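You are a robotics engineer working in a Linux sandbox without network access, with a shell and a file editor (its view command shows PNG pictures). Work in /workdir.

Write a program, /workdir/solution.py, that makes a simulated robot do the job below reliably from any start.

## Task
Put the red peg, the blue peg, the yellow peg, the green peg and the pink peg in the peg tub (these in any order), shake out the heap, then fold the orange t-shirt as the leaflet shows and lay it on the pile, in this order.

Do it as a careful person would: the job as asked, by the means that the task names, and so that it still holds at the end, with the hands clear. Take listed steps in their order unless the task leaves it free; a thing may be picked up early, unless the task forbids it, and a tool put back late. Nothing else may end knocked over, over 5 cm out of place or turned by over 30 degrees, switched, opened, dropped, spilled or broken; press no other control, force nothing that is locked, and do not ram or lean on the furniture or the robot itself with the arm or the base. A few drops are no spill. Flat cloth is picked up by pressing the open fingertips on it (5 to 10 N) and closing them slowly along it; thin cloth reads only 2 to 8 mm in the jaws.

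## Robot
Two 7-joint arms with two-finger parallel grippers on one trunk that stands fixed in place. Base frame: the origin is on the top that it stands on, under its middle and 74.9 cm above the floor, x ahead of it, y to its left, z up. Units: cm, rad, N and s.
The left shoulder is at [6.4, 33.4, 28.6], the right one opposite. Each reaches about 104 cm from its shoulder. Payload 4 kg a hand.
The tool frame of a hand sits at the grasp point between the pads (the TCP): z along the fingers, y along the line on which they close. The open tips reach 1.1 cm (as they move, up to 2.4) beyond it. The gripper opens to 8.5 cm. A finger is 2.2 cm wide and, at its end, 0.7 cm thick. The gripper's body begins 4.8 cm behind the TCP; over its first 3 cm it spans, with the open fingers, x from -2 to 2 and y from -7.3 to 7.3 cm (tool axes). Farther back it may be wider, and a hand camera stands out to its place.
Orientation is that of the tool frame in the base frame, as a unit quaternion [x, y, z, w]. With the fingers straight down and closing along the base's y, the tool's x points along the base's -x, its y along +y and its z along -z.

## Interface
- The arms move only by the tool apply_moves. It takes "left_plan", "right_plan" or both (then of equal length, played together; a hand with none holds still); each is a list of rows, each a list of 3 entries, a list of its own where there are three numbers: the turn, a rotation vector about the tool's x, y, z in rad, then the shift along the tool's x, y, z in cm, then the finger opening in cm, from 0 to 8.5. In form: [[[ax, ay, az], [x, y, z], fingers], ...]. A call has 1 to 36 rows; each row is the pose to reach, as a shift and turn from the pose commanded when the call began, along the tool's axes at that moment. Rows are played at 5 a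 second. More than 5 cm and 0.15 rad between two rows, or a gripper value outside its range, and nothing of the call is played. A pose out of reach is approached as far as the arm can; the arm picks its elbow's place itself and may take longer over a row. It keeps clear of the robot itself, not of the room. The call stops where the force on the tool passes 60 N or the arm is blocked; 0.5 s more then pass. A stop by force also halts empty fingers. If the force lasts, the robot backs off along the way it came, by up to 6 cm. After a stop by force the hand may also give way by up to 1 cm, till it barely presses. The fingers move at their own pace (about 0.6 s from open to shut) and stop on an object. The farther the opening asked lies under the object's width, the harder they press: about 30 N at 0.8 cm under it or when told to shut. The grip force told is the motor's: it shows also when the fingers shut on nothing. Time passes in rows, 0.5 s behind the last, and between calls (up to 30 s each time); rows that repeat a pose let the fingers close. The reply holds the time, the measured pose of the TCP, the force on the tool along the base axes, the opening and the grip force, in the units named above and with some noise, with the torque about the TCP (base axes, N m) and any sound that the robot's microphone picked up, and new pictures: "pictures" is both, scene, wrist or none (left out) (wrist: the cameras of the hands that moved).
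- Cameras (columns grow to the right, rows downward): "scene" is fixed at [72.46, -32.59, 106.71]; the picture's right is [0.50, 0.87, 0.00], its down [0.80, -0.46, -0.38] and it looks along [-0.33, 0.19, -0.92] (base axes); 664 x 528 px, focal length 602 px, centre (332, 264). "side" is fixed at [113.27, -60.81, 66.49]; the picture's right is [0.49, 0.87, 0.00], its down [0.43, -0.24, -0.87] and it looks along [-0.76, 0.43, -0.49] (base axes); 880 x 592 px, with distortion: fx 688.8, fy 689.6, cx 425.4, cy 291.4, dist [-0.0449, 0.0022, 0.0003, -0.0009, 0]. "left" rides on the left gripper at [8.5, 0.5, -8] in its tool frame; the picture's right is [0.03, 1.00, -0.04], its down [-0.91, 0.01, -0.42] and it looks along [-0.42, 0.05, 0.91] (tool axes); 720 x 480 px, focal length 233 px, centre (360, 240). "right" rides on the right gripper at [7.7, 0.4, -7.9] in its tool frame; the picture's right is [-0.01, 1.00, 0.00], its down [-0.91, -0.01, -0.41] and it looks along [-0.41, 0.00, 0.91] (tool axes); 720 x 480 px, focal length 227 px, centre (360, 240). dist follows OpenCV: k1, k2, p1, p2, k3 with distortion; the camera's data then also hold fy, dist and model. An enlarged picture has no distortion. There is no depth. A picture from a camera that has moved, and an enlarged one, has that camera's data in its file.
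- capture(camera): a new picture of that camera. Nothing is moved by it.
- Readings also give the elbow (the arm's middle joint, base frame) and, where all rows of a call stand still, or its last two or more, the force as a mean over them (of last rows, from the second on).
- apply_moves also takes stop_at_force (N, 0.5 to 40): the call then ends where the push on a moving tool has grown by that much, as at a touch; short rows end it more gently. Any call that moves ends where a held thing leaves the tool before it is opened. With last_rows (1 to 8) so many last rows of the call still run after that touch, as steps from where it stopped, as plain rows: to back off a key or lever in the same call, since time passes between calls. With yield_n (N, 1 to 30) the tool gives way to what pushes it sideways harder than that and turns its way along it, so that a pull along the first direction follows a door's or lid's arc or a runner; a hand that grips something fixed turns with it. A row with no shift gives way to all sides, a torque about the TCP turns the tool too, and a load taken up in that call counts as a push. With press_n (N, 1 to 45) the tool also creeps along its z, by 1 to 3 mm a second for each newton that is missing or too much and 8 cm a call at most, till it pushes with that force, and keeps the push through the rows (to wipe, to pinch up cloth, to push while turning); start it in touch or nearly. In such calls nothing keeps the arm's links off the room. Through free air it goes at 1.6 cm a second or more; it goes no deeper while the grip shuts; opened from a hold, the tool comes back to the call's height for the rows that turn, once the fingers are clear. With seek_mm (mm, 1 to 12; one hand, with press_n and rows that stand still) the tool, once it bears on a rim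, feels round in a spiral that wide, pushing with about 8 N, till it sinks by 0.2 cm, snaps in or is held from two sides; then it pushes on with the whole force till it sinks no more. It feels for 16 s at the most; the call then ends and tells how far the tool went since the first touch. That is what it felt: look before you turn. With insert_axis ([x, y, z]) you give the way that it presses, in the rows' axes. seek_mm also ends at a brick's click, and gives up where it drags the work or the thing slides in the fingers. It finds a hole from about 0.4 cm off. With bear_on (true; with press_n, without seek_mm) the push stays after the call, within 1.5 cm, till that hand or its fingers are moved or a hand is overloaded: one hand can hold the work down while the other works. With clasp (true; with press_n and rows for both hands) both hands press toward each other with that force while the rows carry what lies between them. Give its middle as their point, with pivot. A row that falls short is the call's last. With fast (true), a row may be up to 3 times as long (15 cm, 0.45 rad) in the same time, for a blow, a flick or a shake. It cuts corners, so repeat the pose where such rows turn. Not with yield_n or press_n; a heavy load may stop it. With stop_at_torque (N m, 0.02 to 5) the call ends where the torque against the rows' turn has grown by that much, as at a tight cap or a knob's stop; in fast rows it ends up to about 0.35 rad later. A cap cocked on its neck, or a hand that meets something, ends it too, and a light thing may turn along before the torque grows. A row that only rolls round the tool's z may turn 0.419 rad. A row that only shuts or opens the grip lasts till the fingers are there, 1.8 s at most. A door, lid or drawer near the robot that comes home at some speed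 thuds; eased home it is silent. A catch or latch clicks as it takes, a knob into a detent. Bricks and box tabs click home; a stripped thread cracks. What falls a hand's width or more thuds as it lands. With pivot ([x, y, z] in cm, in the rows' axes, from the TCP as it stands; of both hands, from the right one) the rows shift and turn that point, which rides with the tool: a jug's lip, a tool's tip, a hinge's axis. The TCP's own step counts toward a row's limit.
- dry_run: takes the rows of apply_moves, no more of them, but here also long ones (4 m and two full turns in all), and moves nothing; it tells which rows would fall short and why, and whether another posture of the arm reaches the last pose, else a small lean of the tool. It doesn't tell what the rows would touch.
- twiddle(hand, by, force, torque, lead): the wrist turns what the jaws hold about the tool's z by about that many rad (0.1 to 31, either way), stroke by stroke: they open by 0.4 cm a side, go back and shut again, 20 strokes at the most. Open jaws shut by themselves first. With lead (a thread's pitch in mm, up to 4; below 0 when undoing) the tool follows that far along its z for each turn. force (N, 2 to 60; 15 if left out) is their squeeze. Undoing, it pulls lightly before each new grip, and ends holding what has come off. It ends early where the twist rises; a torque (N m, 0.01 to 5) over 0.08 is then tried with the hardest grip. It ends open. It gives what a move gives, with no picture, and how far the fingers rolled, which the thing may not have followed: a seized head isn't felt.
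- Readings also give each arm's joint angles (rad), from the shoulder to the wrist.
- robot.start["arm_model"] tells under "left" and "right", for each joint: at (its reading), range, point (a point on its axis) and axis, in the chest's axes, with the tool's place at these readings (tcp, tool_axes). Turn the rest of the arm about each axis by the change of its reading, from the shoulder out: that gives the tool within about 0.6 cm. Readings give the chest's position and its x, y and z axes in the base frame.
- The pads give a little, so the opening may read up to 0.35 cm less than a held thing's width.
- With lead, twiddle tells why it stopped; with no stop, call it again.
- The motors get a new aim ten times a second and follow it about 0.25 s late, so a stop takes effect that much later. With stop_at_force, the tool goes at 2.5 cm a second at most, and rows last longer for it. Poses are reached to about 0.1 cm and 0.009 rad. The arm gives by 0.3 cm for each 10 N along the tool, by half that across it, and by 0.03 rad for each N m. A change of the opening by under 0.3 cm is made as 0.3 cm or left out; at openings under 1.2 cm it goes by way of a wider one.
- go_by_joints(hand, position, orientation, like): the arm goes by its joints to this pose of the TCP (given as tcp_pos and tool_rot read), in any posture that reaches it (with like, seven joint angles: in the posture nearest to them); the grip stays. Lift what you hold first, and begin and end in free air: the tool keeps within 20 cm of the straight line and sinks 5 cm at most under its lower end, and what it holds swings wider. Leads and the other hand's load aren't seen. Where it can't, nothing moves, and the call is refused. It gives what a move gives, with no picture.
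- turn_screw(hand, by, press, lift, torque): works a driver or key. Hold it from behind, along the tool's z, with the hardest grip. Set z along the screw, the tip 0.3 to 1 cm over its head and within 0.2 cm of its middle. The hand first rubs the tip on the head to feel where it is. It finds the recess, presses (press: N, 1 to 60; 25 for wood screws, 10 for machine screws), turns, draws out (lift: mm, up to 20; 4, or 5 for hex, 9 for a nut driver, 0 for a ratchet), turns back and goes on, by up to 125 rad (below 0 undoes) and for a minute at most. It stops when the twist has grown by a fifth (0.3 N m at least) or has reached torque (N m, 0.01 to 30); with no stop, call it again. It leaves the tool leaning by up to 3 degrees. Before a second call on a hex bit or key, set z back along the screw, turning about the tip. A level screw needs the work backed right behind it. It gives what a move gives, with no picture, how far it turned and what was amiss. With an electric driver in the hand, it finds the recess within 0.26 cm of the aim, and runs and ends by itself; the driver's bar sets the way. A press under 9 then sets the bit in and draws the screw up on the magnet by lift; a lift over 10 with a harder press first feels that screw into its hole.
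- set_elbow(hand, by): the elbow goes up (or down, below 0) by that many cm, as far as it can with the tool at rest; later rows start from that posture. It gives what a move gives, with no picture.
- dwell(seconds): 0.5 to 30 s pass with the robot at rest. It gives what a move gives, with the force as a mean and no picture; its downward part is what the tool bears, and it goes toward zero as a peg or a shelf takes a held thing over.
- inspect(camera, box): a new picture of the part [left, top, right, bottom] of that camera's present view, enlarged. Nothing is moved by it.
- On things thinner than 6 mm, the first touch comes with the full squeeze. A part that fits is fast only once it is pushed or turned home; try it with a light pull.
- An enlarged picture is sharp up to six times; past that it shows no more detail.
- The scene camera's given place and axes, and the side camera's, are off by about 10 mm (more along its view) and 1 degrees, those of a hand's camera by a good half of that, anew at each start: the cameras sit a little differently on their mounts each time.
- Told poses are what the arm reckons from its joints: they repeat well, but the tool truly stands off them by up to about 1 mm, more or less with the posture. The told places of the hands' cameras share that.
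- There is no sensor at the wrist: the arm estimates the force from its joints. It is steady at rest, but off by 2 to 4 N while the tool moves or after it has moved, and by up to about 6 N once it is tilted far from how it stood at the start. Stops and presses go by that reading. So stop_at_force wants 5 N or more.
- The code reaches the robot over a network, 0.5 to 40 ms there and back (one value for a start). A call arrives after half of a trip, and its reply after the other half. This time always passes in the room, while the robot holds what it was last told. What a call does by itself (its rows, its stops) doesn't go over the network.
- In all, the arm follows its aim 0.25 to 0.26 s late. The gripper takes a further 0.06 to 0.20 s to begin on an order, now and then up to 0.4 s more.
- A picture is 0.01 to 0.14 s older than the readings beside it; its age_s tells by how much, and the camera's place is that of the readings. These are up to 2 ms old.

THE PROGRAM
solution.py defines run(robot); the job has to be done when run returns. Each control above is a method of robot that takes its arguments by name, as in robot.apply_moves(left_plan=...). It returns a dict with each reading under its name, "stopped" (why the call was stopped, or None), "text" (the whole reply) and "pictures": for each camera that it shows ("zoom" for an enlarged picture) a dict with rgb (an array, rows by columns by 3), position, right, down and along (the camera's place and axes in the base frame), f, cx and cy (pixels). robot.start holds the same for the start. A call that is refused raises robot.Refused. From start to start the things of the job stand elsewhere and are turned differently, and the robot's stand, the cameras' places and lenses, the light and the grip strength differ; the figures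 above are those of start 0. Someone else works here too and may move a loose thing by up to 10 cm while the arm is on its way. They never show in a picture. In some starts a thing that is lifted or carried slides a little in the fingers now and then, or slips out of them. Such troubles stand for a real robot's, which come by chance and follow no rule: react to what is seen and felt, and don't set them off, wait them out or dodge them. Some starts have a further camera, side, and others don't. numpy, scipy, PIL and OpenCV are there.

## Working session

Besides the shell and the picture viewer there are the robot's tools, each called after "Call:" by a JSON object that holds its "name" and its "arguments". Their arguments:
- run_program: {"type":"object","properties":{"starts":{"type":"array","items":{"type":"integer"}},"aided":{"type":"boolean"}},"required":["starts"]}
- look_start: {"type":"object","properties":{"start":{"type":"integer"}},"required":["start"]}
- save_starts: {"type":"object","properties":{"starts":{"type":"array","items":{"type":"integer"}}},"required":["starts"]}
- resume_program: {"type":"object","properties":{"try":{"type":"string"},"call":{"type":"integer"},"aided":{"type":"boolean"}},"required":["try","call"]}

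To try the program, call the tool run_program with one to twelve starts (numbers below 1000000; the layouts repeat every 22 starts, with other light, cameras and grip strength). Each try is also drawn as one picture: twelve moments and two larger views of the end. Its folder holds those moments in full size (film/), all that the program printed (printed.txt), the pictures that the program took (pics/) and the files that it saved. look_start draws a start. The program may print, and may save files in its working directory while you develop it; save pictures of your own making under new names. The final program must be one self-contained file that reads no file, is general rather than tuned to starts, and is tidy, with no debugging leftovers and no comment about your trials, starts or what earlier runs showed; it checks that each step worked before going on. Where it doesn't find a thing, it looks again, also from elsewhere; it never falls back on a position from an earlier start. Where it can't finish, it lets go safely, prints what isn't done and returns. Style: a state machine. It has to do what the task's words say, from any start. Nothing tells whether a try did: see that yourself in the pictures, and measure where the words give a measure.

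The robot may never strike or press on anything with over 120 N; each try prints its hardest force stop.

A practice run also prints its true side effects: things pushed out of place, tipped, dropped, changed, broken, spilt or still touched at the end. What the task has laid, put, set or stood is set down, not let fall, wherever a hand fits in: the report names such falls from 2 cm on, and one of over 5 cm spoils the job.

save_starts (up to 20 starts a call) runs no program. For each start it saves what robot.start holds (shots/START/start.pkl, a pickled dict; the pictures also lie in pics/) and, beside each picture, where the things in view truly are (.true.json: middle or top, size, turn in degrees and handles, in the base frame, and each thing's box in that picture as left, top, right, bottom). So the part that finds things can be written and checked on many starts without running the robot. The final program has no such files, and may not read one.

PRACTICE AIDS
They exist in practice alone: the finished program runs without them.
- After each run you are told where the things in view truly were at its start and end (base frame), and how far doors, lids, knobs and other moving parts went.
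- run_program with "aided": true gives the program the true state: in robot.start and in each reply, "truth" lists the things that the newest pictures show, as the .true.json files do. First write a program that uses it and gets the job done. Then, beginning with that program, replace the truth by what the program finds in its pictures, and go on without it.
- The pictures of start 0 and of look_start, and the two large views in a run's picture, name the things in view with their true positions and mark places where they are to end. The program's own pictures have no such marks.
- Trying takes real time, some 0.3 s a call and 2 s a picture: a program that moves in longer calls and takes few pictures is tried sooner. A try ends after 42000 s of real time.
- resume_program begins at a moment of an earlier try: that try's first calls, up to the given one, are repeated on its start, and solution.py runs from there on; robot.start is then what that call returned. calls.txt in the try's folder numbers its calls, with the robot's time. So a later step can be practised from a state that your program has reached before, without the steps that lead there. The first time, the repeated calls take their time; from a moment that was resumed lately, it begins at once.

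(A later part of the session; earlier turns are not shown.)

```bash
cd /workdir && cat dev/src/50_job.py dev/src/60_spread.py
```

```text
# ---------------------------------------------------------------- the job

# How far ahead in its frame, and how high, the hands are while hanging cloth is laid down.
LAY_BY_HEM = ((42.5, 44), (42.5, 38), (39.5, 32), (6.5, 2.2), (1.5, 1.2))
LAY_BY_SLEEVES = ((1, 42), (1, 33), (4, 28), (28, 8), (32, 6), (32.5, 0.8))
LAY_ON_PILE = ((13.5, 25), (13.5, 21), (9, 17.7), (-5.8, 4.2), (-8.8, 1.2))
LAY_BY_DIAGONAL = ((27, 34), (27, 24), (4, 2.5), (0, 1.5))
LAY_BY_ONE_END = ((40, 52), (40, 44), (3, 5), (0, 2))
TUB_SLOTS = ((-3.4, 0.0), (3.4, 0.0), (0.0, 0.0), (-1.7, 1.0), (1.7, 1.0))


class Job:
    """The state machine. Each state is a method that does one step, checks it and returns the next state."""

    def __init__(self, robot):
        self.room = Room()
        self.arms = Arms(robot, self.room)
        self.eyes = Eyes(self.arms)
        self.cloth = Cloth(self.arms, self.room)
        self.undone = ["put the pegs in the tub", "shake out the heap", "fold the t-shirt", "lay it on the pile"]
        self.fallback = self.survey
        self.visits = {}
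        self.views = []
        self.stowed = set()
        self.pegs = self.peg = self.peg_in_hand = None
        self.shirt = self.laid = self.frame = self.layout = self.home = None

    def run(self):
        state = self.survey
        while state:
            try:
                state = state()
            except Trouble as trouble:
                print(f"{state.__name__}: {trouble}")
                state = self.recover if self.again("recover", 14) else self.stop if self.again("stop", 1) else None
        if self.undone:
            print("Not done: " + "; ".join(self.undone))

    def again(self, what, most):
        """Count an attempt at something; false once there have been more than `most`."""
        self.visits[what] = self.visits.get(what, 0) + 1
        return self.visits[what] <= most

    # ---- getting out of trouble

    def recover(self):
        self.clear_hands()
        return self.fallback

    def stop(self):
        self.clear_hands()

    def clear_hands(self):
        """Set down whatever is held, open the fingers and take both hands to their rests."""
        arms, room = self.arms, self.room
        full = [hand for hand in HANDS if arms.grip[hand] < 2 and arms.opening(hand) > arms.grip[hand] + 0.08
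                and arms.tip(hand)[2] > room.highest(arms.tip(hand), 1.0) + 2.5]
        for hand in full:
            free = room.grid.xy[(room.clear > 6) & (room.inland > 6)]
            place = free[np.argmin(norm(free - arms.tip(hand)[:2]) + 5 * strain(hand, xyz(free, 0.0)))]
            heights = max(arms.tip(hand)[2], room.table + 8), room.surface(place) + 0.8
            if self.again("set down", 2):
                arms.go({hand: [Way(xyz(place, z), arms.grip[hand]) for z in heights]})
        self.visits["set down"] = 0
        arms.nudge({hand: 0.3 * UP for hand in HANDS}, grip=4.0)
        if self.again("rise", 1):
            arms.rise(34.0)
        self.visits["rise"] = 0
        for hand in sorted(HANDS, key=lambda h: SIDE[h] * arms.tip(h)[1]):
            arms.unwind(hand, [*REST[hand], azimuth(hand, REST[hand]), 0, 0])

    # ---- looking

    def look(self, points, height, clearance=14.0):
        """A view of places on the table from about that far above them."""
        points = xyz(points, self.room.table)
        way = Way((points.min(0) + points.max(0)) / 2 + height * UP, 4.0, sees=points)
        hand = min(HANDS, key=lambda h: self.arms.cost({h: [way]}) + 0.005 * norm(self.arms.tip(h) - way.at))
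        self.arms.travel({hand: way}, clearance)
        return self.eyes.take(hand)

    def survey(self):
        arms = self.arms
        if not self.again("survey", 3):
            return self.stop
        arms.rise(41.0)
        shift = 7.0 * (self.visits["survey"] - 1)
        for k, (x, y, z, heading, tilt) in enumerate(((48, 25, 48, 0, 40), (40, 22, 46, 90, 22), (44, 24, 35, -50, 14))):
            poses = {hand: [x + shift, SIDE[hand] * (y + shift), z, SIDE[hand] * deg(heading),
                            *(deg(tilt) * along(SIDE[hand] * deg(heading)))] for hand in HANDS}
            if k == 0:
                for hand in sorted(HANDS, key=lambda h: SIDE[h] * arms.tip(h)[1]):
                    arms.unwind(hand, poses[hand])
            else:
                arms.play({hand: [np.array([*pose, 4.0])] for hand, pose in poses.items()}, BRISK, hold=1)
            self.views += [self.eyes.take(hand) for hand in HANDS]
        self.eyes.calibrate(self.views)
        return self.touch_table if self.room.survey(self.views) else self.survey

    def touch_table(self):
        """Feel for the table's height at a bare place."""
        arms, room = self.arms, self.room
        bare = room.grid.depth(room.bare & (room.clear > 0))
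        places = xyz(room.grid.xy[bare > 5], 0.0)
        costs = {hand: strain(hand, places) + 0.03 * norm(places[:, :2] - room.heap) + 0.3 * over(11.0, bare[bare > 5])
                 for hand in HANDS}
        ways = {hand: Way(places[np.argmin(costs[hand])] + 2.5 * UP, 0.0, 0.0, deg(90), tilt=0.0) for hand in HANDS}
        hand = min(HANDS, key=lambda h: arms.cost({h: [ways[h]]}))
        arms.travel({hand: ways[hand]}, 16.0)
        if not arms.nudge({hand: -5.5 * UP}, pace=(0.25, 0.1), stop_at_force=6):
            raise Trouble("the table was not felt")
        room.table = arms.tip(hand)[2] + 0.13
        arms.nudge({hand: 4 * UP})
        return self.study_pile

    def study_pile(self):
        room = self.room
        self.fallback = self.study_pile
        if not self.again("study pile", 3):
            return self.survey
        self.views.append(self.look(room.pile.corners((34, 30)), 24.0 + 8 * self.visits["study pile"], 16.0))
        self.eyes.calibrate(self.views)
        pile = find_pile(self.views[-1], room)
        if not pile:
            return self.study_pile
        room.pile = pile
        room.update()
        return self.choose_peg

    # ---- pegs

    def choose_peg(self):
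        """See which pegs are still outside the tub and pick the next one."""
        room = self.room
        self.fallback = self.choose_peg
        doubts = self.visits.get("look for pegs", 0)
        view = self.look(room.board.corners((36, 30)) + 8 * min(doubts, 1) * along(2.0 * doubts), 38.0 + 4 * doubts, 16.0)
        tub = find_tub(view, room)
        room.tub = tub or room.tub
        room.board = find_board(view, room)
        room.update()
        self.pegs = {colour: peg for colour, peg in find_pegs(view, room, Grid(room.board, (76, 66), 0.2)).items()
                     if colour not in self.stowed or abs(peg.length - PEG_LENGTH) < 1 and self.visits[colour] < 3}
        self.stowed -= set(self.pegs)
        if not (tub and (self.pegs or len(self.stowed) == len(PEG_COLOURS))) and self.again("look for pegs", 4):
            return self.choose_peg
        if tub and self.pegs and self.again("peg", 16):
            self.peg = min(self.pegs.values(), key=lambda p: (self.visits.get(p.colour, 0), norm(p.frame.origin - tub.origin)))
            return self.take_peg
        if len(self.stowed) < len(PEG_COLOURS):
            return self.stop
        self.undone.pop(0)
        return self.plan_layout

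    def take_peg(self):
        """Look at the peg from close above till the hand is well placed, and pick it up."""
        arms, peg = self.arms, self.peg
        self.again(peg.colour, 0)
        others = [other for other in self.pegs.values() if other is not peg]

        def way(height):
            shift, opening, level = peg_grip(peg, others, self.room)
            return Way(xyz(peg.frame.world((shift, 0)), level + height), opening, peg.frame.angle + math.pi / 2,
                       deg(10), deg(42), deg(16))

        hand = min(HANDS, key=lambda h: arms.cost({h: [way(9.0), way(0.5)]}) + 4 * self.visits.get((peg.colour, h), 0))
        self.again((peg.colour, hand), 0)
        for _ in range(3):
            arms.travel({hand: way(9.0)}, 14.0, {hand: [way(0.5)]})
            aimed, peg = peg, find_pegs(self.eyes.take(hand), self.room, Grid(peg.frame, (30, 30), 0.1)).get(peg.colour)
            if not peg:
                return self.choose_peg
            off = np.abs(aimed.frame.local(peg.frame.origin))
            if off[1] < 0.8 and off[0] < 0.8 + abs(PEG_LENGTH - peg.length) / 2:
                peg = peg if peg.length > PEG_LENGTH - 0.8 else aimed
                break
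        arms.go({hand: [way(3.0)]}, {hand: [way(0.5)]})
        touched = arms.go({hand: [way(0.5)]}, pace=GENTLE, stop_at_force=8)
        arms.nudge({hand: (0.3 if touched else -0.1) * UP}, grip=0.6)
        if not 0.8 < arms.opening(hand) < 2.6:
            arms.nudge({hand: [0.3 * UP, 0.3 * UP, 8 * UP]}, grip=4.0)
            return self.choose_peg
        pose = arms.pose(hand)
        self.peg_in_hand = (peg.frame.origin - pose[:2]) @ along(pose[3]), pose[4:6] @ along(pose[3])
        arms.go({hand: [replace(way(8.0), grip=0.6)]})
        return self.stow_peg

    def stow_peg(self):
        """Lower the peg, as level as it lay, into the next free slot of the tub."""
        arms, room = self.arms, self.room
        hand = min(HANDS, key=arms.grip.get)
        (slot, layer), (ahead, pitch) = TUB_SLOTS[min(len(self.stowed), 4)], self.peg_in_hand
        kept = float(np.clip(pitch, -deg(28), deg(28)))

        def way(height, offset=0.0):
            return Way(xyz(room.tub.world((slot, 0)) - offset, room.table + height), 0.6, room.tub.angle,
                       pitch=kept, tilt=0.0, cant=deg(16))

        for _ in range(3):
            arms.travel({hand: way(12.0)}, 9.0, {hand: [way(TUB_FLOOR + 1)]})
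            tub = find_tub(self.eyes.take(hand), room)
            if not tub or norm(tub.origin - room.tub.origin) < 1.5:
                break
            room.tub = tub
            room.update()
        if arms.opening(hand) < 0.8:
            raise Trouble("the peg left the fingers")
        offset = ahead * along(arms.pose(hand)[3])
        lowest = way(TUB_FLOOR + 0.5 + max(layer, PEG_LENGTH / 2 * math.sin(abs(pitch - kept))), offset)
        arms.go({hand: [way(TUB_TOP + 1.5, offset)]}, {hand: [lowest]})
        arms.go({hand: [lowest]}, pace=(0.4, 0.1), stop_at_force=7)
        arms.nudge({hand: 0.1 * UP}, grip=2.7)
        arms.go({hand: [replace(way(8.0, offset), grip=2.7)]})
        self.stowed.add(self.peg.colour)
        return self.choose_peg

    # ---- shaking out and spreading

    def plan_layout(self):
        self.layout = Layout(self.room)
        self.laid = Frame(self.room.heap, 0.0).corners((34, 34))
        self.fallback = self.shake_out
        return self.shake_out

    def see_shirt(self, height=0.5):
        """Look at where the shirt was left, and from elsewhere if it is not all in view."""
        room, points = self.room, self.laid
        for attempt in range(4):
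            view = self.look(points, 46.0)
            shirt = Shirt(view, room, Grid(Frame(points.mean(0), 0.0), (110, 110), 0.5), height)
            if not shirt.found:
                points = Frame(self.layout.middle + 20 * along(2.1 * attempt), 0.0).corners((50, 50))
                continue
            frame, size = shirt.grid.rectangle(shirt.mask)
            rim = shirt.grid.depth(shirt.mask)
            self.laid = points = cv2.convexHull((shirt.outline + 3 * unit(shirt.outline - shirt.centre)).astype(np.float32))[::3, 0]
            if np.mean(~(shirt.tones[(rim < -0.9) & (rim > -2), 2] > -1.3)) < 0.03 or attempt > 1:
                view = self.eyes.enlarge(view, xyz(frame.corners(size + 4), room.table))
                self.shirt = Shirt(view, room, Grid(Frame(frame.origin, 0.0), (72, 72), 0.125), height)
                if self.shirt.found:
                    return self.shirt
        raise Trouble("the t-shirt is not to be seen")

    def trail(self, spot, shakes):
        """Lift the shirt by one spot, shake it and draw it out on the table; returns where the spot ends."""
        arms, cloth, table = self.arms, self.cloth, self.room.table
        outline = np.array([(-2, 4), (48, 8), (48, -8), (-2, -4)])
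        places = Places.roomy(self.room, outline)
        cost = places.crowding(self.room, outline)
        cost += np.minimum(pair_strain(places.at((0, 0)), places.at((46, 0))), pair_strain(places.at((46, 0)), places.at((0, 0))))
        cost += 0.05 * norm(places.at((23, 0))[:, :2] - self.layout.middle)
        (_, lane), hand = min(((places.best(cost + arms.cost({h: [cloth.over_spot(spot, 0.0)]}) + strain(h, places.at((0, 0)))
                                            + strain(h, places.at((40, 0), 52))), h) for h in HANDS), key=lambda c: c[0][0])
        top = xyz(lane.world((28, 0)), table + 55)
        lift = [Way(xyz(spot.at, table + 14)), Way((xyz(spot.at, table + 24) + top) / 2), Way(top)]
        lay = [Way(xyz(lane.world((ahead, 0)), table + height)) for ahead, height in LAY_BY_ONE_END]
        lay[-1].at[2] += self.room.surface(lane.origin) - table
        cloth.pinch({hand: spot}, {hand: lift}, 16.0)
        arms.go({hand: lift}, {hand: lay}, pace=BRISK)
        if shakes:
            cloth.shake([hand], -0.4 * along(azimuth(hand, top)), 10.0, shakes)
        arms.go({hand: lay}, pace=(4.4, 0.14))
        cloth.check_held([hand])
        self.laid = lane.world([(-4, 8), (52, 12), (52, -12), (-4, -8)])
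        cloth.let_go([hand], 5.5)
        return lane.origin

    def shake_out(self):
        """Hanging from any spot, the shirt's lowest point is an end of it; from that end, the opposite one."""
        if not self.again("shake out", 5):
            return self.stop
        shirt = self.see_shirt()
        rim = [shirt.spot(shirt.outermost(along(a)), 2.0) for a in np.radians(np.arange(0, 360, 30))]
        held = self.trail(min(rim, key=lambda spot: min(strain(h, xyz(spot.at, 0.0)) for h in HANDS)
                              + 0.5 * over(10.0, self.room.grid.at(self.room.clear, spot.at))
                              - 0.1 * norm(spot.at - shirt.centre)), 3)
        shirt = self.see_shirt()
        held = self.trail(shirt.spot(shirt.farthest(held)), 1)
        shirt = self.see_shirt()
        tail = shirt.farthest(held)
        self.relay([shirt.spot(tail), shirt.spot(shirt.farthest(tail))], DIAGONAL + 1, LAY_BY_DIAGONAL,
                   np.array([(-2, 25), (26, 10), (26, -10), (-2, -25)]),
                   lambda places: 0.5 * places.one_hand((20, 0)))
        return self.judge

    def judge(self):
        """See how the shirt lies, and what brings it nearer to lying flat and face down where it can be folded."""
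        self.fallback = self.judge
        shirt = self.see_shirt()
        frame, follows = shirt.match()
        self.frame, here = frame, Places(frame.origin, frame.angle)
        hem_off, cuffs_off = (norm(frame.local(shirt.corners(frame, deg(angle))) - [corner, corner * MIRROR]).max()
                              for angle, corner in ((135, HEM), (60, CUFF)))
        body = shirt.grid.at(shirt.mask, frame.world(np.stack(np.mgrid[2:31, -13:14], -1))).mean()
        sleeves = min(shirt.grid.at(shirt.mask, frame.world(np.stack(np.mgrid[27:34, 16:20], -1) * m)).mean() for m in (1, MIRROR))
        self.measures = dict(hem=follows[RIM[:, 0] < 0.1].sum(), all=follows.sum(), hem_off=hem_off, cuffs_off=cuffs_off, body=body, sleeves=sleeves, area=shirt.area, sun=shirt.grid.area(shirt.sun), fold=self.layout.folding(here)[0], move=self.layout.moving_on(here)[0])  # DEV
        if body > 0.97 and hem_off < 3 and cuffs_off < 4.5 and sleeves > 0.6 and shirt.area > 1230 and not shirt.face_up:
            if self.layout.folding(here)[0] < self.layout.moving_on(here)[0] + 4 or not self.again("move the shirt", 2):
                return self.fold_sides
        if not self.again("lay", 14):
            return self.stop
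        if body > 0.88 and not shirt.face_up and self.again("sleeves in a row", 3):
            return self.lay_by_sleeves
        if follows[RIM[:, 0] < 0.1].sum() > 8 and follows.sum() > 24 and self.again("hems in a row", 3):
            return self.lay_by_hem
        if follows[RIM[:, 0] > 24].sum() > 30 and cuffs_off < 6 and self.again("sleeves in a row", 3):
            return self.lay_by_sleeves
        self.visits["hems in a row"] = self.visits["sleeves in a row"] = 0
        return self.shake_out

    def lay_by_hem(self):
        shirt = self.shirt
        self.visits["sleeves in a row"] = 0
        self.relay([shirt.spot(corner) for corner in shirt.corners(self.frame, deg(135))], 31.0, LAY_BY_HEM,
                   np.array([(0, 15), (43, 16), (43, -16), (0, -15)]), self.layout.moving_on, shirt.face_up)
        return self.judge

    def lay_by_sleeves(self):
        shirt, layout = self.shirt, self.layout
        self.visits["hems in a row"] = 0
        self.relay([shirt.spot(corner) for corner in shirt.corners(self.frame, deg(55))], 47.0, LAY_BY_SLEEVES, OUTLINE,
                   lambda places: np.minimum(layout.folding(places), layout.moving_on(places)), False)
        return self.judge

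    def relay(self, spots, widest, path, outline, wish, flip=None):
        """Lift the shirt by two spots, draw them taut, shake it and lay it down again.

        It is laid where its outline has room and `wish` costs least, turned over or not if `flip` tells.
        """
        arms, cloth, table = self.arms, self.cloth, self.room.table
        places = Places.roomy(self.room, outline)
        cost = places.crowding(self.room, outline) + wish(places)
        (first, highest), (last, _) = path[0], path[-1]
        half, choices = widest / 2 - 3, []
        for pair in (spots, spots[::-1]):
            grasp = dict(zip(HANDS, pair))
            picking = arms.cost({hand: [cloth.over_spot(spot, 0.0)] for hand, spot in grasp.items()})
            picking += pair_strain(xyz(pair[0].at, 0.0), xyz(pair[1].at, 0.0))
            lying = np.sign((first - last) * across(self.shirt.centre - pair[1].at) @ (pair[0].at - pair[1].at))
            for side in (1, -1) if flip is None else (-lying if flip else lying,):
                laying = sum(places.two_hands((ahead, half), side, height) for ahead, height in (path[0], path[-1]))
                choices.append((*places.best(cost + picking + laying), side, grasp))
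        _, frame, side, grasp = min(choices, key=lambda choice: choice[0])
        left, right = grasp["left"].at, grasp["right"].at
        middle, angle, span = (left + right) / 2, float(angle_of(left - right)), float(norm(left - right))
        final = frame.angle + side * math.pi / 2
        top = xyz(frame.world((0.6 * first + 0.4 * last, 0)), table + highest + 5)
        lift = cloth.abreast((xyz(middle, table), angle, span), (xyz(0.8 * middle + 0.2 * top[:2], table + 18), angle, span),
                             (top, final, span))
        cloth.pinch(grasp, lift)
        self.laid = frame.world(outline)
        arms.go(lift, pace=(7.0, 0.2))
        cloth.check_held(HANDS)
        span = cloth.stretch(widest)
        cloth.shake(HANDS, -0.7 * np.sign(frame.ahead[0] + 1e-6) * frame.ahead, 4.5, 2)
        floor = self.room.surface(frame.world([(last, span / 2), (last, -span / 2)])).max()
        arms.go(cloth.abreast(cloth.line(), *[(xyz(frame.world((ahead, 0)), max(table + height, floor + 0.8)), final, span)
                                              for ahead, height in path]))
        cloth.check_held(HANDS)
        cloth.let_go(HANDS)
```

```bash
cd /workdir && cat dev/src/70_fold.py dev/src/90_tail.py dev/hooks.py; cat tools/pk.py tools/seq.py tools/rep.sh; ls runs | tail -5; ls dev tools; nproc
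```

```text
    # ---- folding

    def fold_sides(self):
        """Fold each side over by its hem corner and its cuff; the hem end comes out a little narrower."""
        cloth, frame = self.cloth, self.frame
        if "shake out the heap" in self.undone:
            self.undone.remove("shake out the heap")
        if not self.again("fold", 4):
            return self.stop
        for k, side in enumerate((1, -1)):
            shirt = self.see_shirt() if k else self.shirt
            folds = []
            for angle, crease, height in ((60, FOLDED[1] / 2, 1.0 + 0.6 * k), (135, FOLDED[1] / 2 - 1.3, 0.9)):
                spot = shirt.spot(shirt.corners(frame, deg(angle))[k])
                ahead, left = frame.local(spot.at + 0.3 * spot.opening * spot.inward)
                folds.append((spot, frame.world((ahead, 2 * side * crease - left)), height))
            together, singly = cloth.folders(folds), [cloth.folders([fold]) for fold in folds]
            for _, work in [together] if together[0] < singly[0][0] + singly[1][0] + 6 else singly:
                cloth.fold(work)
        return self.fold_hem

    def fold_hem(self):
        """Check the strip that the sides have left, and fold its hem up to the collar."""
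        shirt = self.see_shirt()
        frame, size = shirt.rectangle(self.frame.angle)
        self.measures = dict(length=size[0], width=size[1], most=np.ptp(frame.local(shirt.outline)[:, 1]), off=self.frame.local(frame.origin)[1])  # DEV
        if np.ptp(frame.local(shirt.outline)[:, 1]) > FOLDED[1] + 5 or size[1] < FOLDED[1] - 4:
            return self.shake_out
        crease, folds = size[0] / 2 - FOLDED[0] - 0.8, []
        for left in (6.2, -6.2):
            spot = Spot(shirt.edge(frame.world((0, left)), -frame.ahead) + 0.9 * frame.ahead, frame.ahead, 3.8, deg(30), 0.1)
            ahead = frame.local(spot.at)[0] + 0.3 * spot.opening
            folds.append((spot, frame.world((2 * crease - ahead, left)), 1.6))
        self.cloth.fold(self.cloth.folders(folds)[1])
        self.frame = frame
        self.laid = frame.world([(-4, 13), (25, 13), (25, -13), (-4, -13)])
        return self.check_packet

    def check_packet(self):
        """Check the folded shirt, and choose where the pile is to stand to take it."""
        self.fallback = self.check_packet
        shirt = self.see_shirt(0.8)
        self.frame, size = shirt.rectangle(self.frame.angle)
        self.measures = dict(length=size[0], width=size[1], most=np.ptp(self.frame.local(shirt.outline)[:, 1]))  # DEV
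        if np.abs(size - FOLDED).max() > 4:
            return self.shake_out
        return self.fetch_pile

    # ---- the pile

    def see_pile(self):
        for height in (36.0, 44.0, 52.0):
            pile = find_pile(self.look(self.room.pile.corners((36, 32)), height, 16.0), self.room)
            if pile:
                self.room.pile = Frame(pile.origin, self.room.pile.angle + wrap(pile.angle - self.room.pile.angle, math.pi))
                self.room.update()
                return
        raise Trouble("the pile is not to be seen")

    def slide_pile(self, goal):
        """Clasp the pile's board between the shut hands and slide it to a goal."""
        arms, room = self.arms, self.room
        start = room.pile
        turn = wrap(goal.angle - start.angle)
        shares = np.linspace(0, 1, 2 + int(abs(turn) / deg(16)))
        frames = [Frame(start.origin + s * (goal.origin - start.origin), start.angle + s * turn) for s in shares]

        def ways(hold, stops, gap=0.0, height=0.35):
            out = unit(hold[0] - hold[1])
            return {hand: [Way(xyz(f.world(point + SIDE[hand] * gap * out), room.table + height), 0.0, f.angle + angle_of(out),
                               tilt=deg(63), turn=turn * shares[1] * (f is not start)) for f in stops]
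                    for hand, point in zip(HANDS, hold)}

        likely = sorted(pile_holds(), key=lambda hold: sum(pair_strain(*xyz(f.world(hold), 0.0)) for f in (start, goal)))
        hold = min(likely[:4], key=lambda hold: arms.cost(ways(hold, frames)))
        beside, onward = ways(hold, [start], 2.0), ways(hold, frames[1:])
        arms.travel({hand: path[0] for hand, path in ways(hold, [start], 3.0, 8.0).items()}, 14.0,
                    {hand: beside[hand] + onward[hand] for hand in HANDS})
        arms.go({hand: beside[hand] + ways(hold, [start], 0.8)[hand] for hand in HANDS}, onward, pace=GENTLE)
        poses = arms.plan(ways(hold, frames[1:], 0.8))[0]
        arms.play({hand: [arms.pose(hand)] * 6 + list(poses[hand]) for hand in HANDS}, (2.0, 0.08), clasp=True, press_n=10)
        middle, angle, _ = self.cloth.line()
        angle -= angle_of(hold[0] - hold[1])
        room.pile = Frame(Frame(middle[:2], angle).world(-hold.mean(0)), start.angle + wrap(angle - start.angle))
        room.update()
        arms.go({hand: ways(hold, [room.pile], 2.0)[hand] + ways(hold, [room.pile], 3.0, 9.0)[hand] for hand in HANDS})

    def carry(self, spots, pile, level):
        """The ways of the hands that lift the folded shirt by its closed end, and those that lay it on a pile."""
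        left, right = (spots[hand].at + 0.3 * spots[hand].opening * spots[hand].inward for hand in HANDS)
        middle, angle, span, ahead = (left + right) / 2, float(angle_of(left - right)), norm(left - right), spots["left"].inward
        side = np.sign(across(ahead) @ (left - right)) * (1 if level else -1)
        top = self.room.table + PILE_TOP
        stops = [(xyz(middle + v * ahead, self.room.table + level + z), angle, span)
                 for v, z in ((0, 0), (4.5, 8), (13, 19), (14, LAY_ON_PILE[0][1] + PILE_TOP - level))]
        stops += [(xyz(pile.world((v, 0)), top + z), pile.angle + side * math.pi / 2, span) for v, z in LAY_ON_PILE]
        ways = self.cloth.abreast(*stops)
        for path in ways.values():
            path[-1] = replace(path[-1], jaws=pile.angle, slack=deg(45), cant=deg(16))
        return ways

    def closed_end(self, side, level=0.0):
        """The spots at which the hands take the folded shirt."""
        frame = self.frame
        return {hand: Spot(self.shirt.edge(frame.world((0, SIDE[hand] * side * CARRY)), -frame.ahead) + frame.ahead,
                           frame.ahead, 5.5, deg(30), level + 0.2) for hand in HANDS}

    def carrying_cost(self, side, pile):
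        spots = self.closed_end(-side)
        return self.arms.cost({hand: [self.cloth.over_spot(spots[hand], 0.0), *path[:-4], path[-1]]
                               for hand, path in self.carry(spots, pile, 0.0).items()})

    def fetch_pile(self):
        """Slide the pile to where both hands can lay the shirt on it, if they can't where it stands."""
        self.see_pile()
        pile = self.room.pile
        self.home = self.home or pile
        stands = [stand for stand in self.layout.pile_stands() if not self.layout.in_the_way(stand[1], self.shirt.outline[::20])]
        best = {(round(stand.angle, 2), side): (cost, stand, side) for cost, stand, side in reversed(stands)}
        _, stand, _ = min(sorted(best.values(), key=lambda choice: choice[0])[:5] or [(0.0, pile, 1)],
                          key=lambda choice: 2 * choice[0] + self.carrying_cost(choice[2], choice[1]))
        if norm(stand.origin - pile.origin) + abs(stand.angle - pile.angle) > 0.01:
            self.slide_pile(stand)
            self.see_pile()
        return self.lay_on_pile

    def lay_on_pile(self):
        """Lift the folded shirt by its closed end and lay it down the other way, so that it is turned over."""
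        cloth, pile = self.cloth, self.room.pile
        self.frame = self.see_shirt(0.8).rectangle(self.frame.angle)[0]
        spots = self.closed_end(-min((1, -1), key=lambda side: self.carrying_cost(side, pile)))
        ways = self.carry(spots, pile, 0.0)
        cloth.pinch(spots, ways)
        self.laid = pile.corners((32, 28))
        self.arms.go(ways, pace=(3.0, 0.12))
        cloth.check_held(HANDS)
        cloth.let_go(HANDS, 4.5)
        return self.check_pile

    def check_pile(self):
        pile = self.room.pile
        frame, size = self.see_shirt(PILE_TOP + 0.8).rectangle(pile.angle)
        self.measures = dict(length=size[0], width=size[1], dv=pile.local(frame.origin)[0], du=pile.local(frame.origin)[1], turn=math.degrees(frame.angle - pile.angle))  # DEV
        return self.return_pile

    def return_pile(self):
        pile = self.room.pile
        if norm(pile.origin - self.home.origin) > 2 or abs(wrap(pile.angle - self.home.angle)) > deg(8):
            self.slide_pile(self.home)
        self.laid = self.room.pile.corners((32, 28))
        self.see_shirt(PILE_TOP + 0.8)
        self.undone = []
        return self.stop

def run(robot):
    Job(robot).run()


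# ======== development hooks
import os, time, pickle, traceback, builtins
_lf = open("log.txt", "a"); _t0 = time.time(); _S = {"n": 0, "truth": {}, "t": 0, "pic": 0, "job": None}
def print(*a, **k):
    _lf.write(" ".join(str(x) for x in a) + "\n"); _lf.flush()
def _r(v, n=1): return np.round(np.asarray(v, float), n).tolist()
def _short(t):
    for a, b in (("the force on the tool changed by as much as was asked; the commanded pose now lies on the row's line, as far along as the tool got", "TOUCH"), (", approached as far as the arm can", ""), (" (1 is at the shoulder)", ""), ("; the commanded pose is now the measured one", ""), (" (the readings are from after the stop)", "")): t = t.replace(a, b)
    return t
_call = Arms.call
def _logged(self, control, **kw):
    _S["n"] += 1
    try: rep = _call(self, control, **kw)
    except Trouble as e:
        print("   REFUSED", control, e); raise
    _S["t"] = self.now["t"]
    if "truth" in rep:
        tr = rep["truth"]; tr = tr["things"] if isinstance(tr, dict) else tr
        for x in tr: _S["truth"][x["name"]] = dict(x, call=_S["n"])
    rows = len(kw.get("left_plan") or kw.get("right_plan") or [])
    o = f"   c{_S['n']} [{time.time()-_t0:.0f}s] t={self.now['t']} {control[:7]}{rows or ''}"
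    for h in HANDS:
        if h + "_plan" in kw or kw.get("hand") == h:
            p = self.pose(h)
            o += f" {h[0].upper()}{_r(p[:3])} h{math.degrees(p[3]):.0f} l{_r(np.degrees(p[4:6]),0)} o{self.opening(h)} F{_r(self.force(h),0)} sw{self.swivel(h):.0f}".replace(", ", ",").replace(".0,", ",").replace(".0]", "]")
    extra = [l for l in rep["text"].split("\n") if not l.startswith(("t:", "left_", "right_", "chest", "left joints", "right joints", "taken", "truth", "stops so far")) and "times; it has" not in l]
    if extra and control == "apply_moves": o += " !! " + _short(" / ".join(extra))[:200] + f" qL{self.now['left_joint angles']} qR{self.now['right_joint angles']}" * ("reach" in rep["text"])
    if control in ("capture", "inspect"):
        _S["pic"] += 1; pic = dict(next(iter(rep["pictures"].values())))
        pic["rgb"] = cv2.imencode(".jpg", np.asarray(pic["rgb"], np.uint8)[..., ::-1], [cv2.IMWRITE_JPEG_QUALITY, 97, cv2.IMWRITE_JPEG_SAMPLING_FACTOR, cv2.IMWRITE_JPEG_SAMPLING_FACTOR_444])[1]
        pickle.dump(dict(pic=pic, hand=kw["camera"], truth=_S["truth"], state=_S.get("state"), zoom=control == "inspect", mem=_memory()), open(f"p{_S['n']:03d}.pkl", "wb"))
        sh = _S["truth"].get("orange t-shirt")
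        if sh and control == "inspect": o += f" # open {sh['lies_open']} top {sh['top_z']} own {[_r(c[:2],0) for c in sh['own_corners']]} neck {_r(sh['neck'],0)}"
    print(o)
    return rep
Arms.call = _logged
def _plain(v): return ("F", v.origin, v.angle) if isinstance(v, Frame) else v
def _memory():
    j = _S["job"]
    if j is None: return None
    r = j.room
    return dict(room={k: _plain(getattr(r, k)) for k in ("table", "leaflet", "pile", "board", "tub", "heap")}, top=np.packbits(r.top), bare=np.packbits(r.bare),
                error=j.eyes.error, tint=j.eyes.tint, grip=dict(j.arms.grip),
                job={k: _plain(v) for k, v in vars(j).items() if k not in ("room", "arms", "eyes", "cloth", "views", "shirt", "peg", "pegs", "fallback", "layout") and not callable(v)})
def _wrap_state(name):
    f = getattr(Job, name)
    def g(self, *a, **k):
        _S["state"] = name; print(f"== {name} t={_S['t']} c{_S['n']}")
        out = f(self, *a, **k)
        if name in ("survey", "touch_table", "study_pile"): print("   room", {k: (_r(v.origin), round(math.degrees(v.angle))) if isinstance(v, Frame) else v for k, v in vars(self.room).items() if k in ("table", "leaflet", "pile", "board", "tub", "heap")})
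        if name == "plan_layout": print("   bench", {s: (round(c, 1), _r(f.origin), round(math.degrees(f.angle))) for s, (c, f) in self.layout.benches.items()})
        if name in ("see_pile", "slide_pile"): t = _S["truth"].get("folded cream t-shirt", {}); print("   pile", _r(self.room.pile.origin), round(math.degrees(self.room.pile.angle), 1), "true", t.get("centre"), t.get("yaw"))
        return out
    g.__name__ = name; setattr(Job, name, g)
for _n, _f in list(vars(Job).items()):
    if callable(_f) and not isinstance(_f, staticmethod) and _n not in ("__init__", "run", "again", "look", "see_shirt", "carry", "closed_end", "carrying_cost") and not _n.startswith("_"): _wrap_state(_n)
Job.measures = property(None, lambda self, m: print(f"   M c{_S['n']}", _S.get("state"), " ".join(f"{k}={float(v):.3g}" if abs(float(v)) < 100 else f"{k}={v:.0f}" for k, v in m.items()), "at", _r(self.frame.origin, 0), round(math.degrees(self.frame.angle)) % 360, "open", _S["truth"].get("orange t-shirt", {}).get("lies_open")))
_plan = Arms.plan
def _lplan(self, ways, from_here=True):
    t = time.process_time(); out = _plan(self, ways, from_here)
    if from_here and out[1] > 5: print(f"   plan worst {out[1]:.1f} {time.process_time()-t:.2f}s", {h: [_r(w.at, 0) for w in ws] for h, ws in ways.items()} if out[1] > 15 else "")
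    return out
Arms.plan = _lplan
def run(robot):
    try:
        _S["job"] = job = Job(robot)
        job.run()
    except Exception:
        print(traceback.format_exc())
    print(f"END t={_S['t']} real={time.time()-_t0:.0f} cpu={time.process_time():.0f}")
"""helpers to load saved pictures of runs"""
import sys, glob, pickle, types, os
import numpy as np, cv2
def lib():
    src = "".join(open(f).read() for f in sorted(glob.glob("/workdir/dev/src/*.py")))
    open("/tmp/lib_src.py", "w").write(src)
    m = types.ModuleType("sol"); sys.modules["sol"] = m
    exec(compile(src, "/tmp/lib_src.py", "exec"), m.__dict__)
    return m
S = lib()
def load(f):
    d = pickle.load(open(f, "rb"))
    d["pic"]["rgb"] = cv2.imdecode(d["pic"]["rgb"], 1)[..., ::-1].copy(); d["file"] = f
    return d
def files(run, s): return sorted(glob.glob(f"/workdir/runs/{run:03d}_start{s}/p[0-9]*.pkl"))
def un(v): return S.Frame(v[1], v[2]) if isinstance(v, tuple) and len(v) == 3 and isinstance(v[0], str) and v[0] == "F" else v
def room(d):
    r = S.Room(); m = d["mem"]
    for k, v in m["room"].items(): setattr(r, k, un(v))
    n = r.grid.shape[0] * r.grid.shape[1]
    r.top = np.unpackbits(m["top"])[:n].reshape(r.grid.shape) > 0; r.bare = np.unpackbits(m["bare"])[:n].reshape(r.grid.shape) > 0
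    r.update(); return r
def view(d): return S.View(d["pic"], d["hand"], d["mem"]["tint"][d["hand"]]).corrected(d["mem"]["error"])
def ortho(d, centre, size, cell, z, v=None):
    """top view: +x up, +y left"""
    v = v or view(d); g = S.Grid(S.Frame(np.array(centre[:2], float), np.pi), size, cell)
    im = cv2.remap(v.rgb, v.pixels(S.xyz(g.xy, z)), None, cv2.INTER_AREA if False else cv2.INTER_LINEAR)
    px = lambda p: tuple(int(round(c)) for c in g.index(np.array(p[:2], float))[::-1])
    return im, px
def sheet(ims, path, cols=4):
    h = max(i.shape[0] for i in ims); w = max(i.shape[1] for i in ims); rows = -(-len(ims) // cols)
    o = np.zeros((rows * h, min(cols, len(ims)) * w, 3), np.uint8)
    for k, i in enumerate(ims):
        if i.ndim == 2: i = np.dstack([i] * 3)
        o[k // cols * h:k // cols * h + i.shape[0], k % cols * w:k % cols * w + i.shape[1]] = i
    cv2.imwrite(path, o[..., ::-1]); print(path, o.shape)
def label(im, t, at=(4, 14), c=(255, 255, 255)):
    cv2.putText(im, t, at, 0, 0.5, (0, 0, 0), 3); cv2.putText(im, t, at, 0, 0.5, c, 1)
def marks(im, px, d):
    t = d["truth"].get("orange t-shirt")
    if t:
        for k, c in enumerate(t["own_corners"]): cv2.circle(im, px(c), 4, (0, 0, 255) if k < 2 else (0, 160, 0), 1); label(im, "HhCc"[k], px(c))
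        cv2.circle(im, px(t["neck"]), 4, (0, 0, 0), 1); label(im, "N", px(t["neck"]))
def shirt(d):
    v = view(d); r = room(d)
    c = (v.position + v.axes[2] * (r.table - v.position[2]) / v.axes[2][2])[:2]
    t = d["truth"].get("orange t-shirt"); c = np.mean(d["mem"]["job"]["laid"], 0)
    return S.Shirt(v, r, S.Grid(S.Frame(np.array(c[:2], float), 0.0), (76, 76), 0.125))
def zooms(run, s): return [d for d in map(load, files(run, s)) if d["zoom"]]
"""tools/seq.py RUN starts...: a row of small top views per start"""
import sys; sys.path.insert(0,'/workdir/tools')
from pk import *
run=int(sys.argv[1]); rows=[]; N=int(os.environ.get('N',12)); C=float(os.environ.get('C',0.4))
for s in map(int,sys.argv[2:]):
    ims=[]
    for d in zooms(run,s):
        if d['state'] in ('shake_out','trail','lay_on_pile','slide_pile','see_pile') and not os.environ.get('ALL'): continue
        im,px=ortho(d,np.mean(d['mem']['job']['laid'],0),(64,64),C/2,0.3); im=cv2.resize(im,None,fx=.5,fy=.5,interpolation=cv2.INTER_AREA)
        label(im,f"{s}:{int(d['file'][-7:-4])} {d['state'][:5]}"); ims.append(im)
    rows+=ims+[ims[0]*0]*(-len(ims)%N) if ims else []
sheet(rows,'/workdir/view/a.png',N)
#!/bin/sh
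# compact report of a run: tools/rep.sh RUN [pattern]
for d in $(ls -d /workdir/runs/$(printf %03d $1)_start* | sort -V); do echo "## ${d##*start}"; grep -E "${2:-!!|REFUSED|^[a-z_]+: |^Not|END|Error|^   M |plan worst (1[5-9]|[2-9][0-9])}" $d/log.txt | grep -v TOUCH | sed -E 's/\[[0-9]+s\] t=[0-9.]+ //; s/^ +//; s/ qL.*//' | cut -c1-${W:-230}; done
027_start5
027_start6
027_start7
027_start8
027_start9
dev:
aid1.py
base0.py
e1.py
e10.py
e11.py
e12.py
e13.py
e14.py
e15.py
e16.py
e17.py
e18.py
e2.py
e3.py
e4.py
e5.py
e6.py
e7.py
e8.py
e8b.py
e9.py
hooks.py
src
upto_pegs.py

tools:
cam.py
last.py
lb.py
lg.py
montage.py
ov.py
pegcheck.py
pk.py
rep.sh
seq.py
truth.py
2
```

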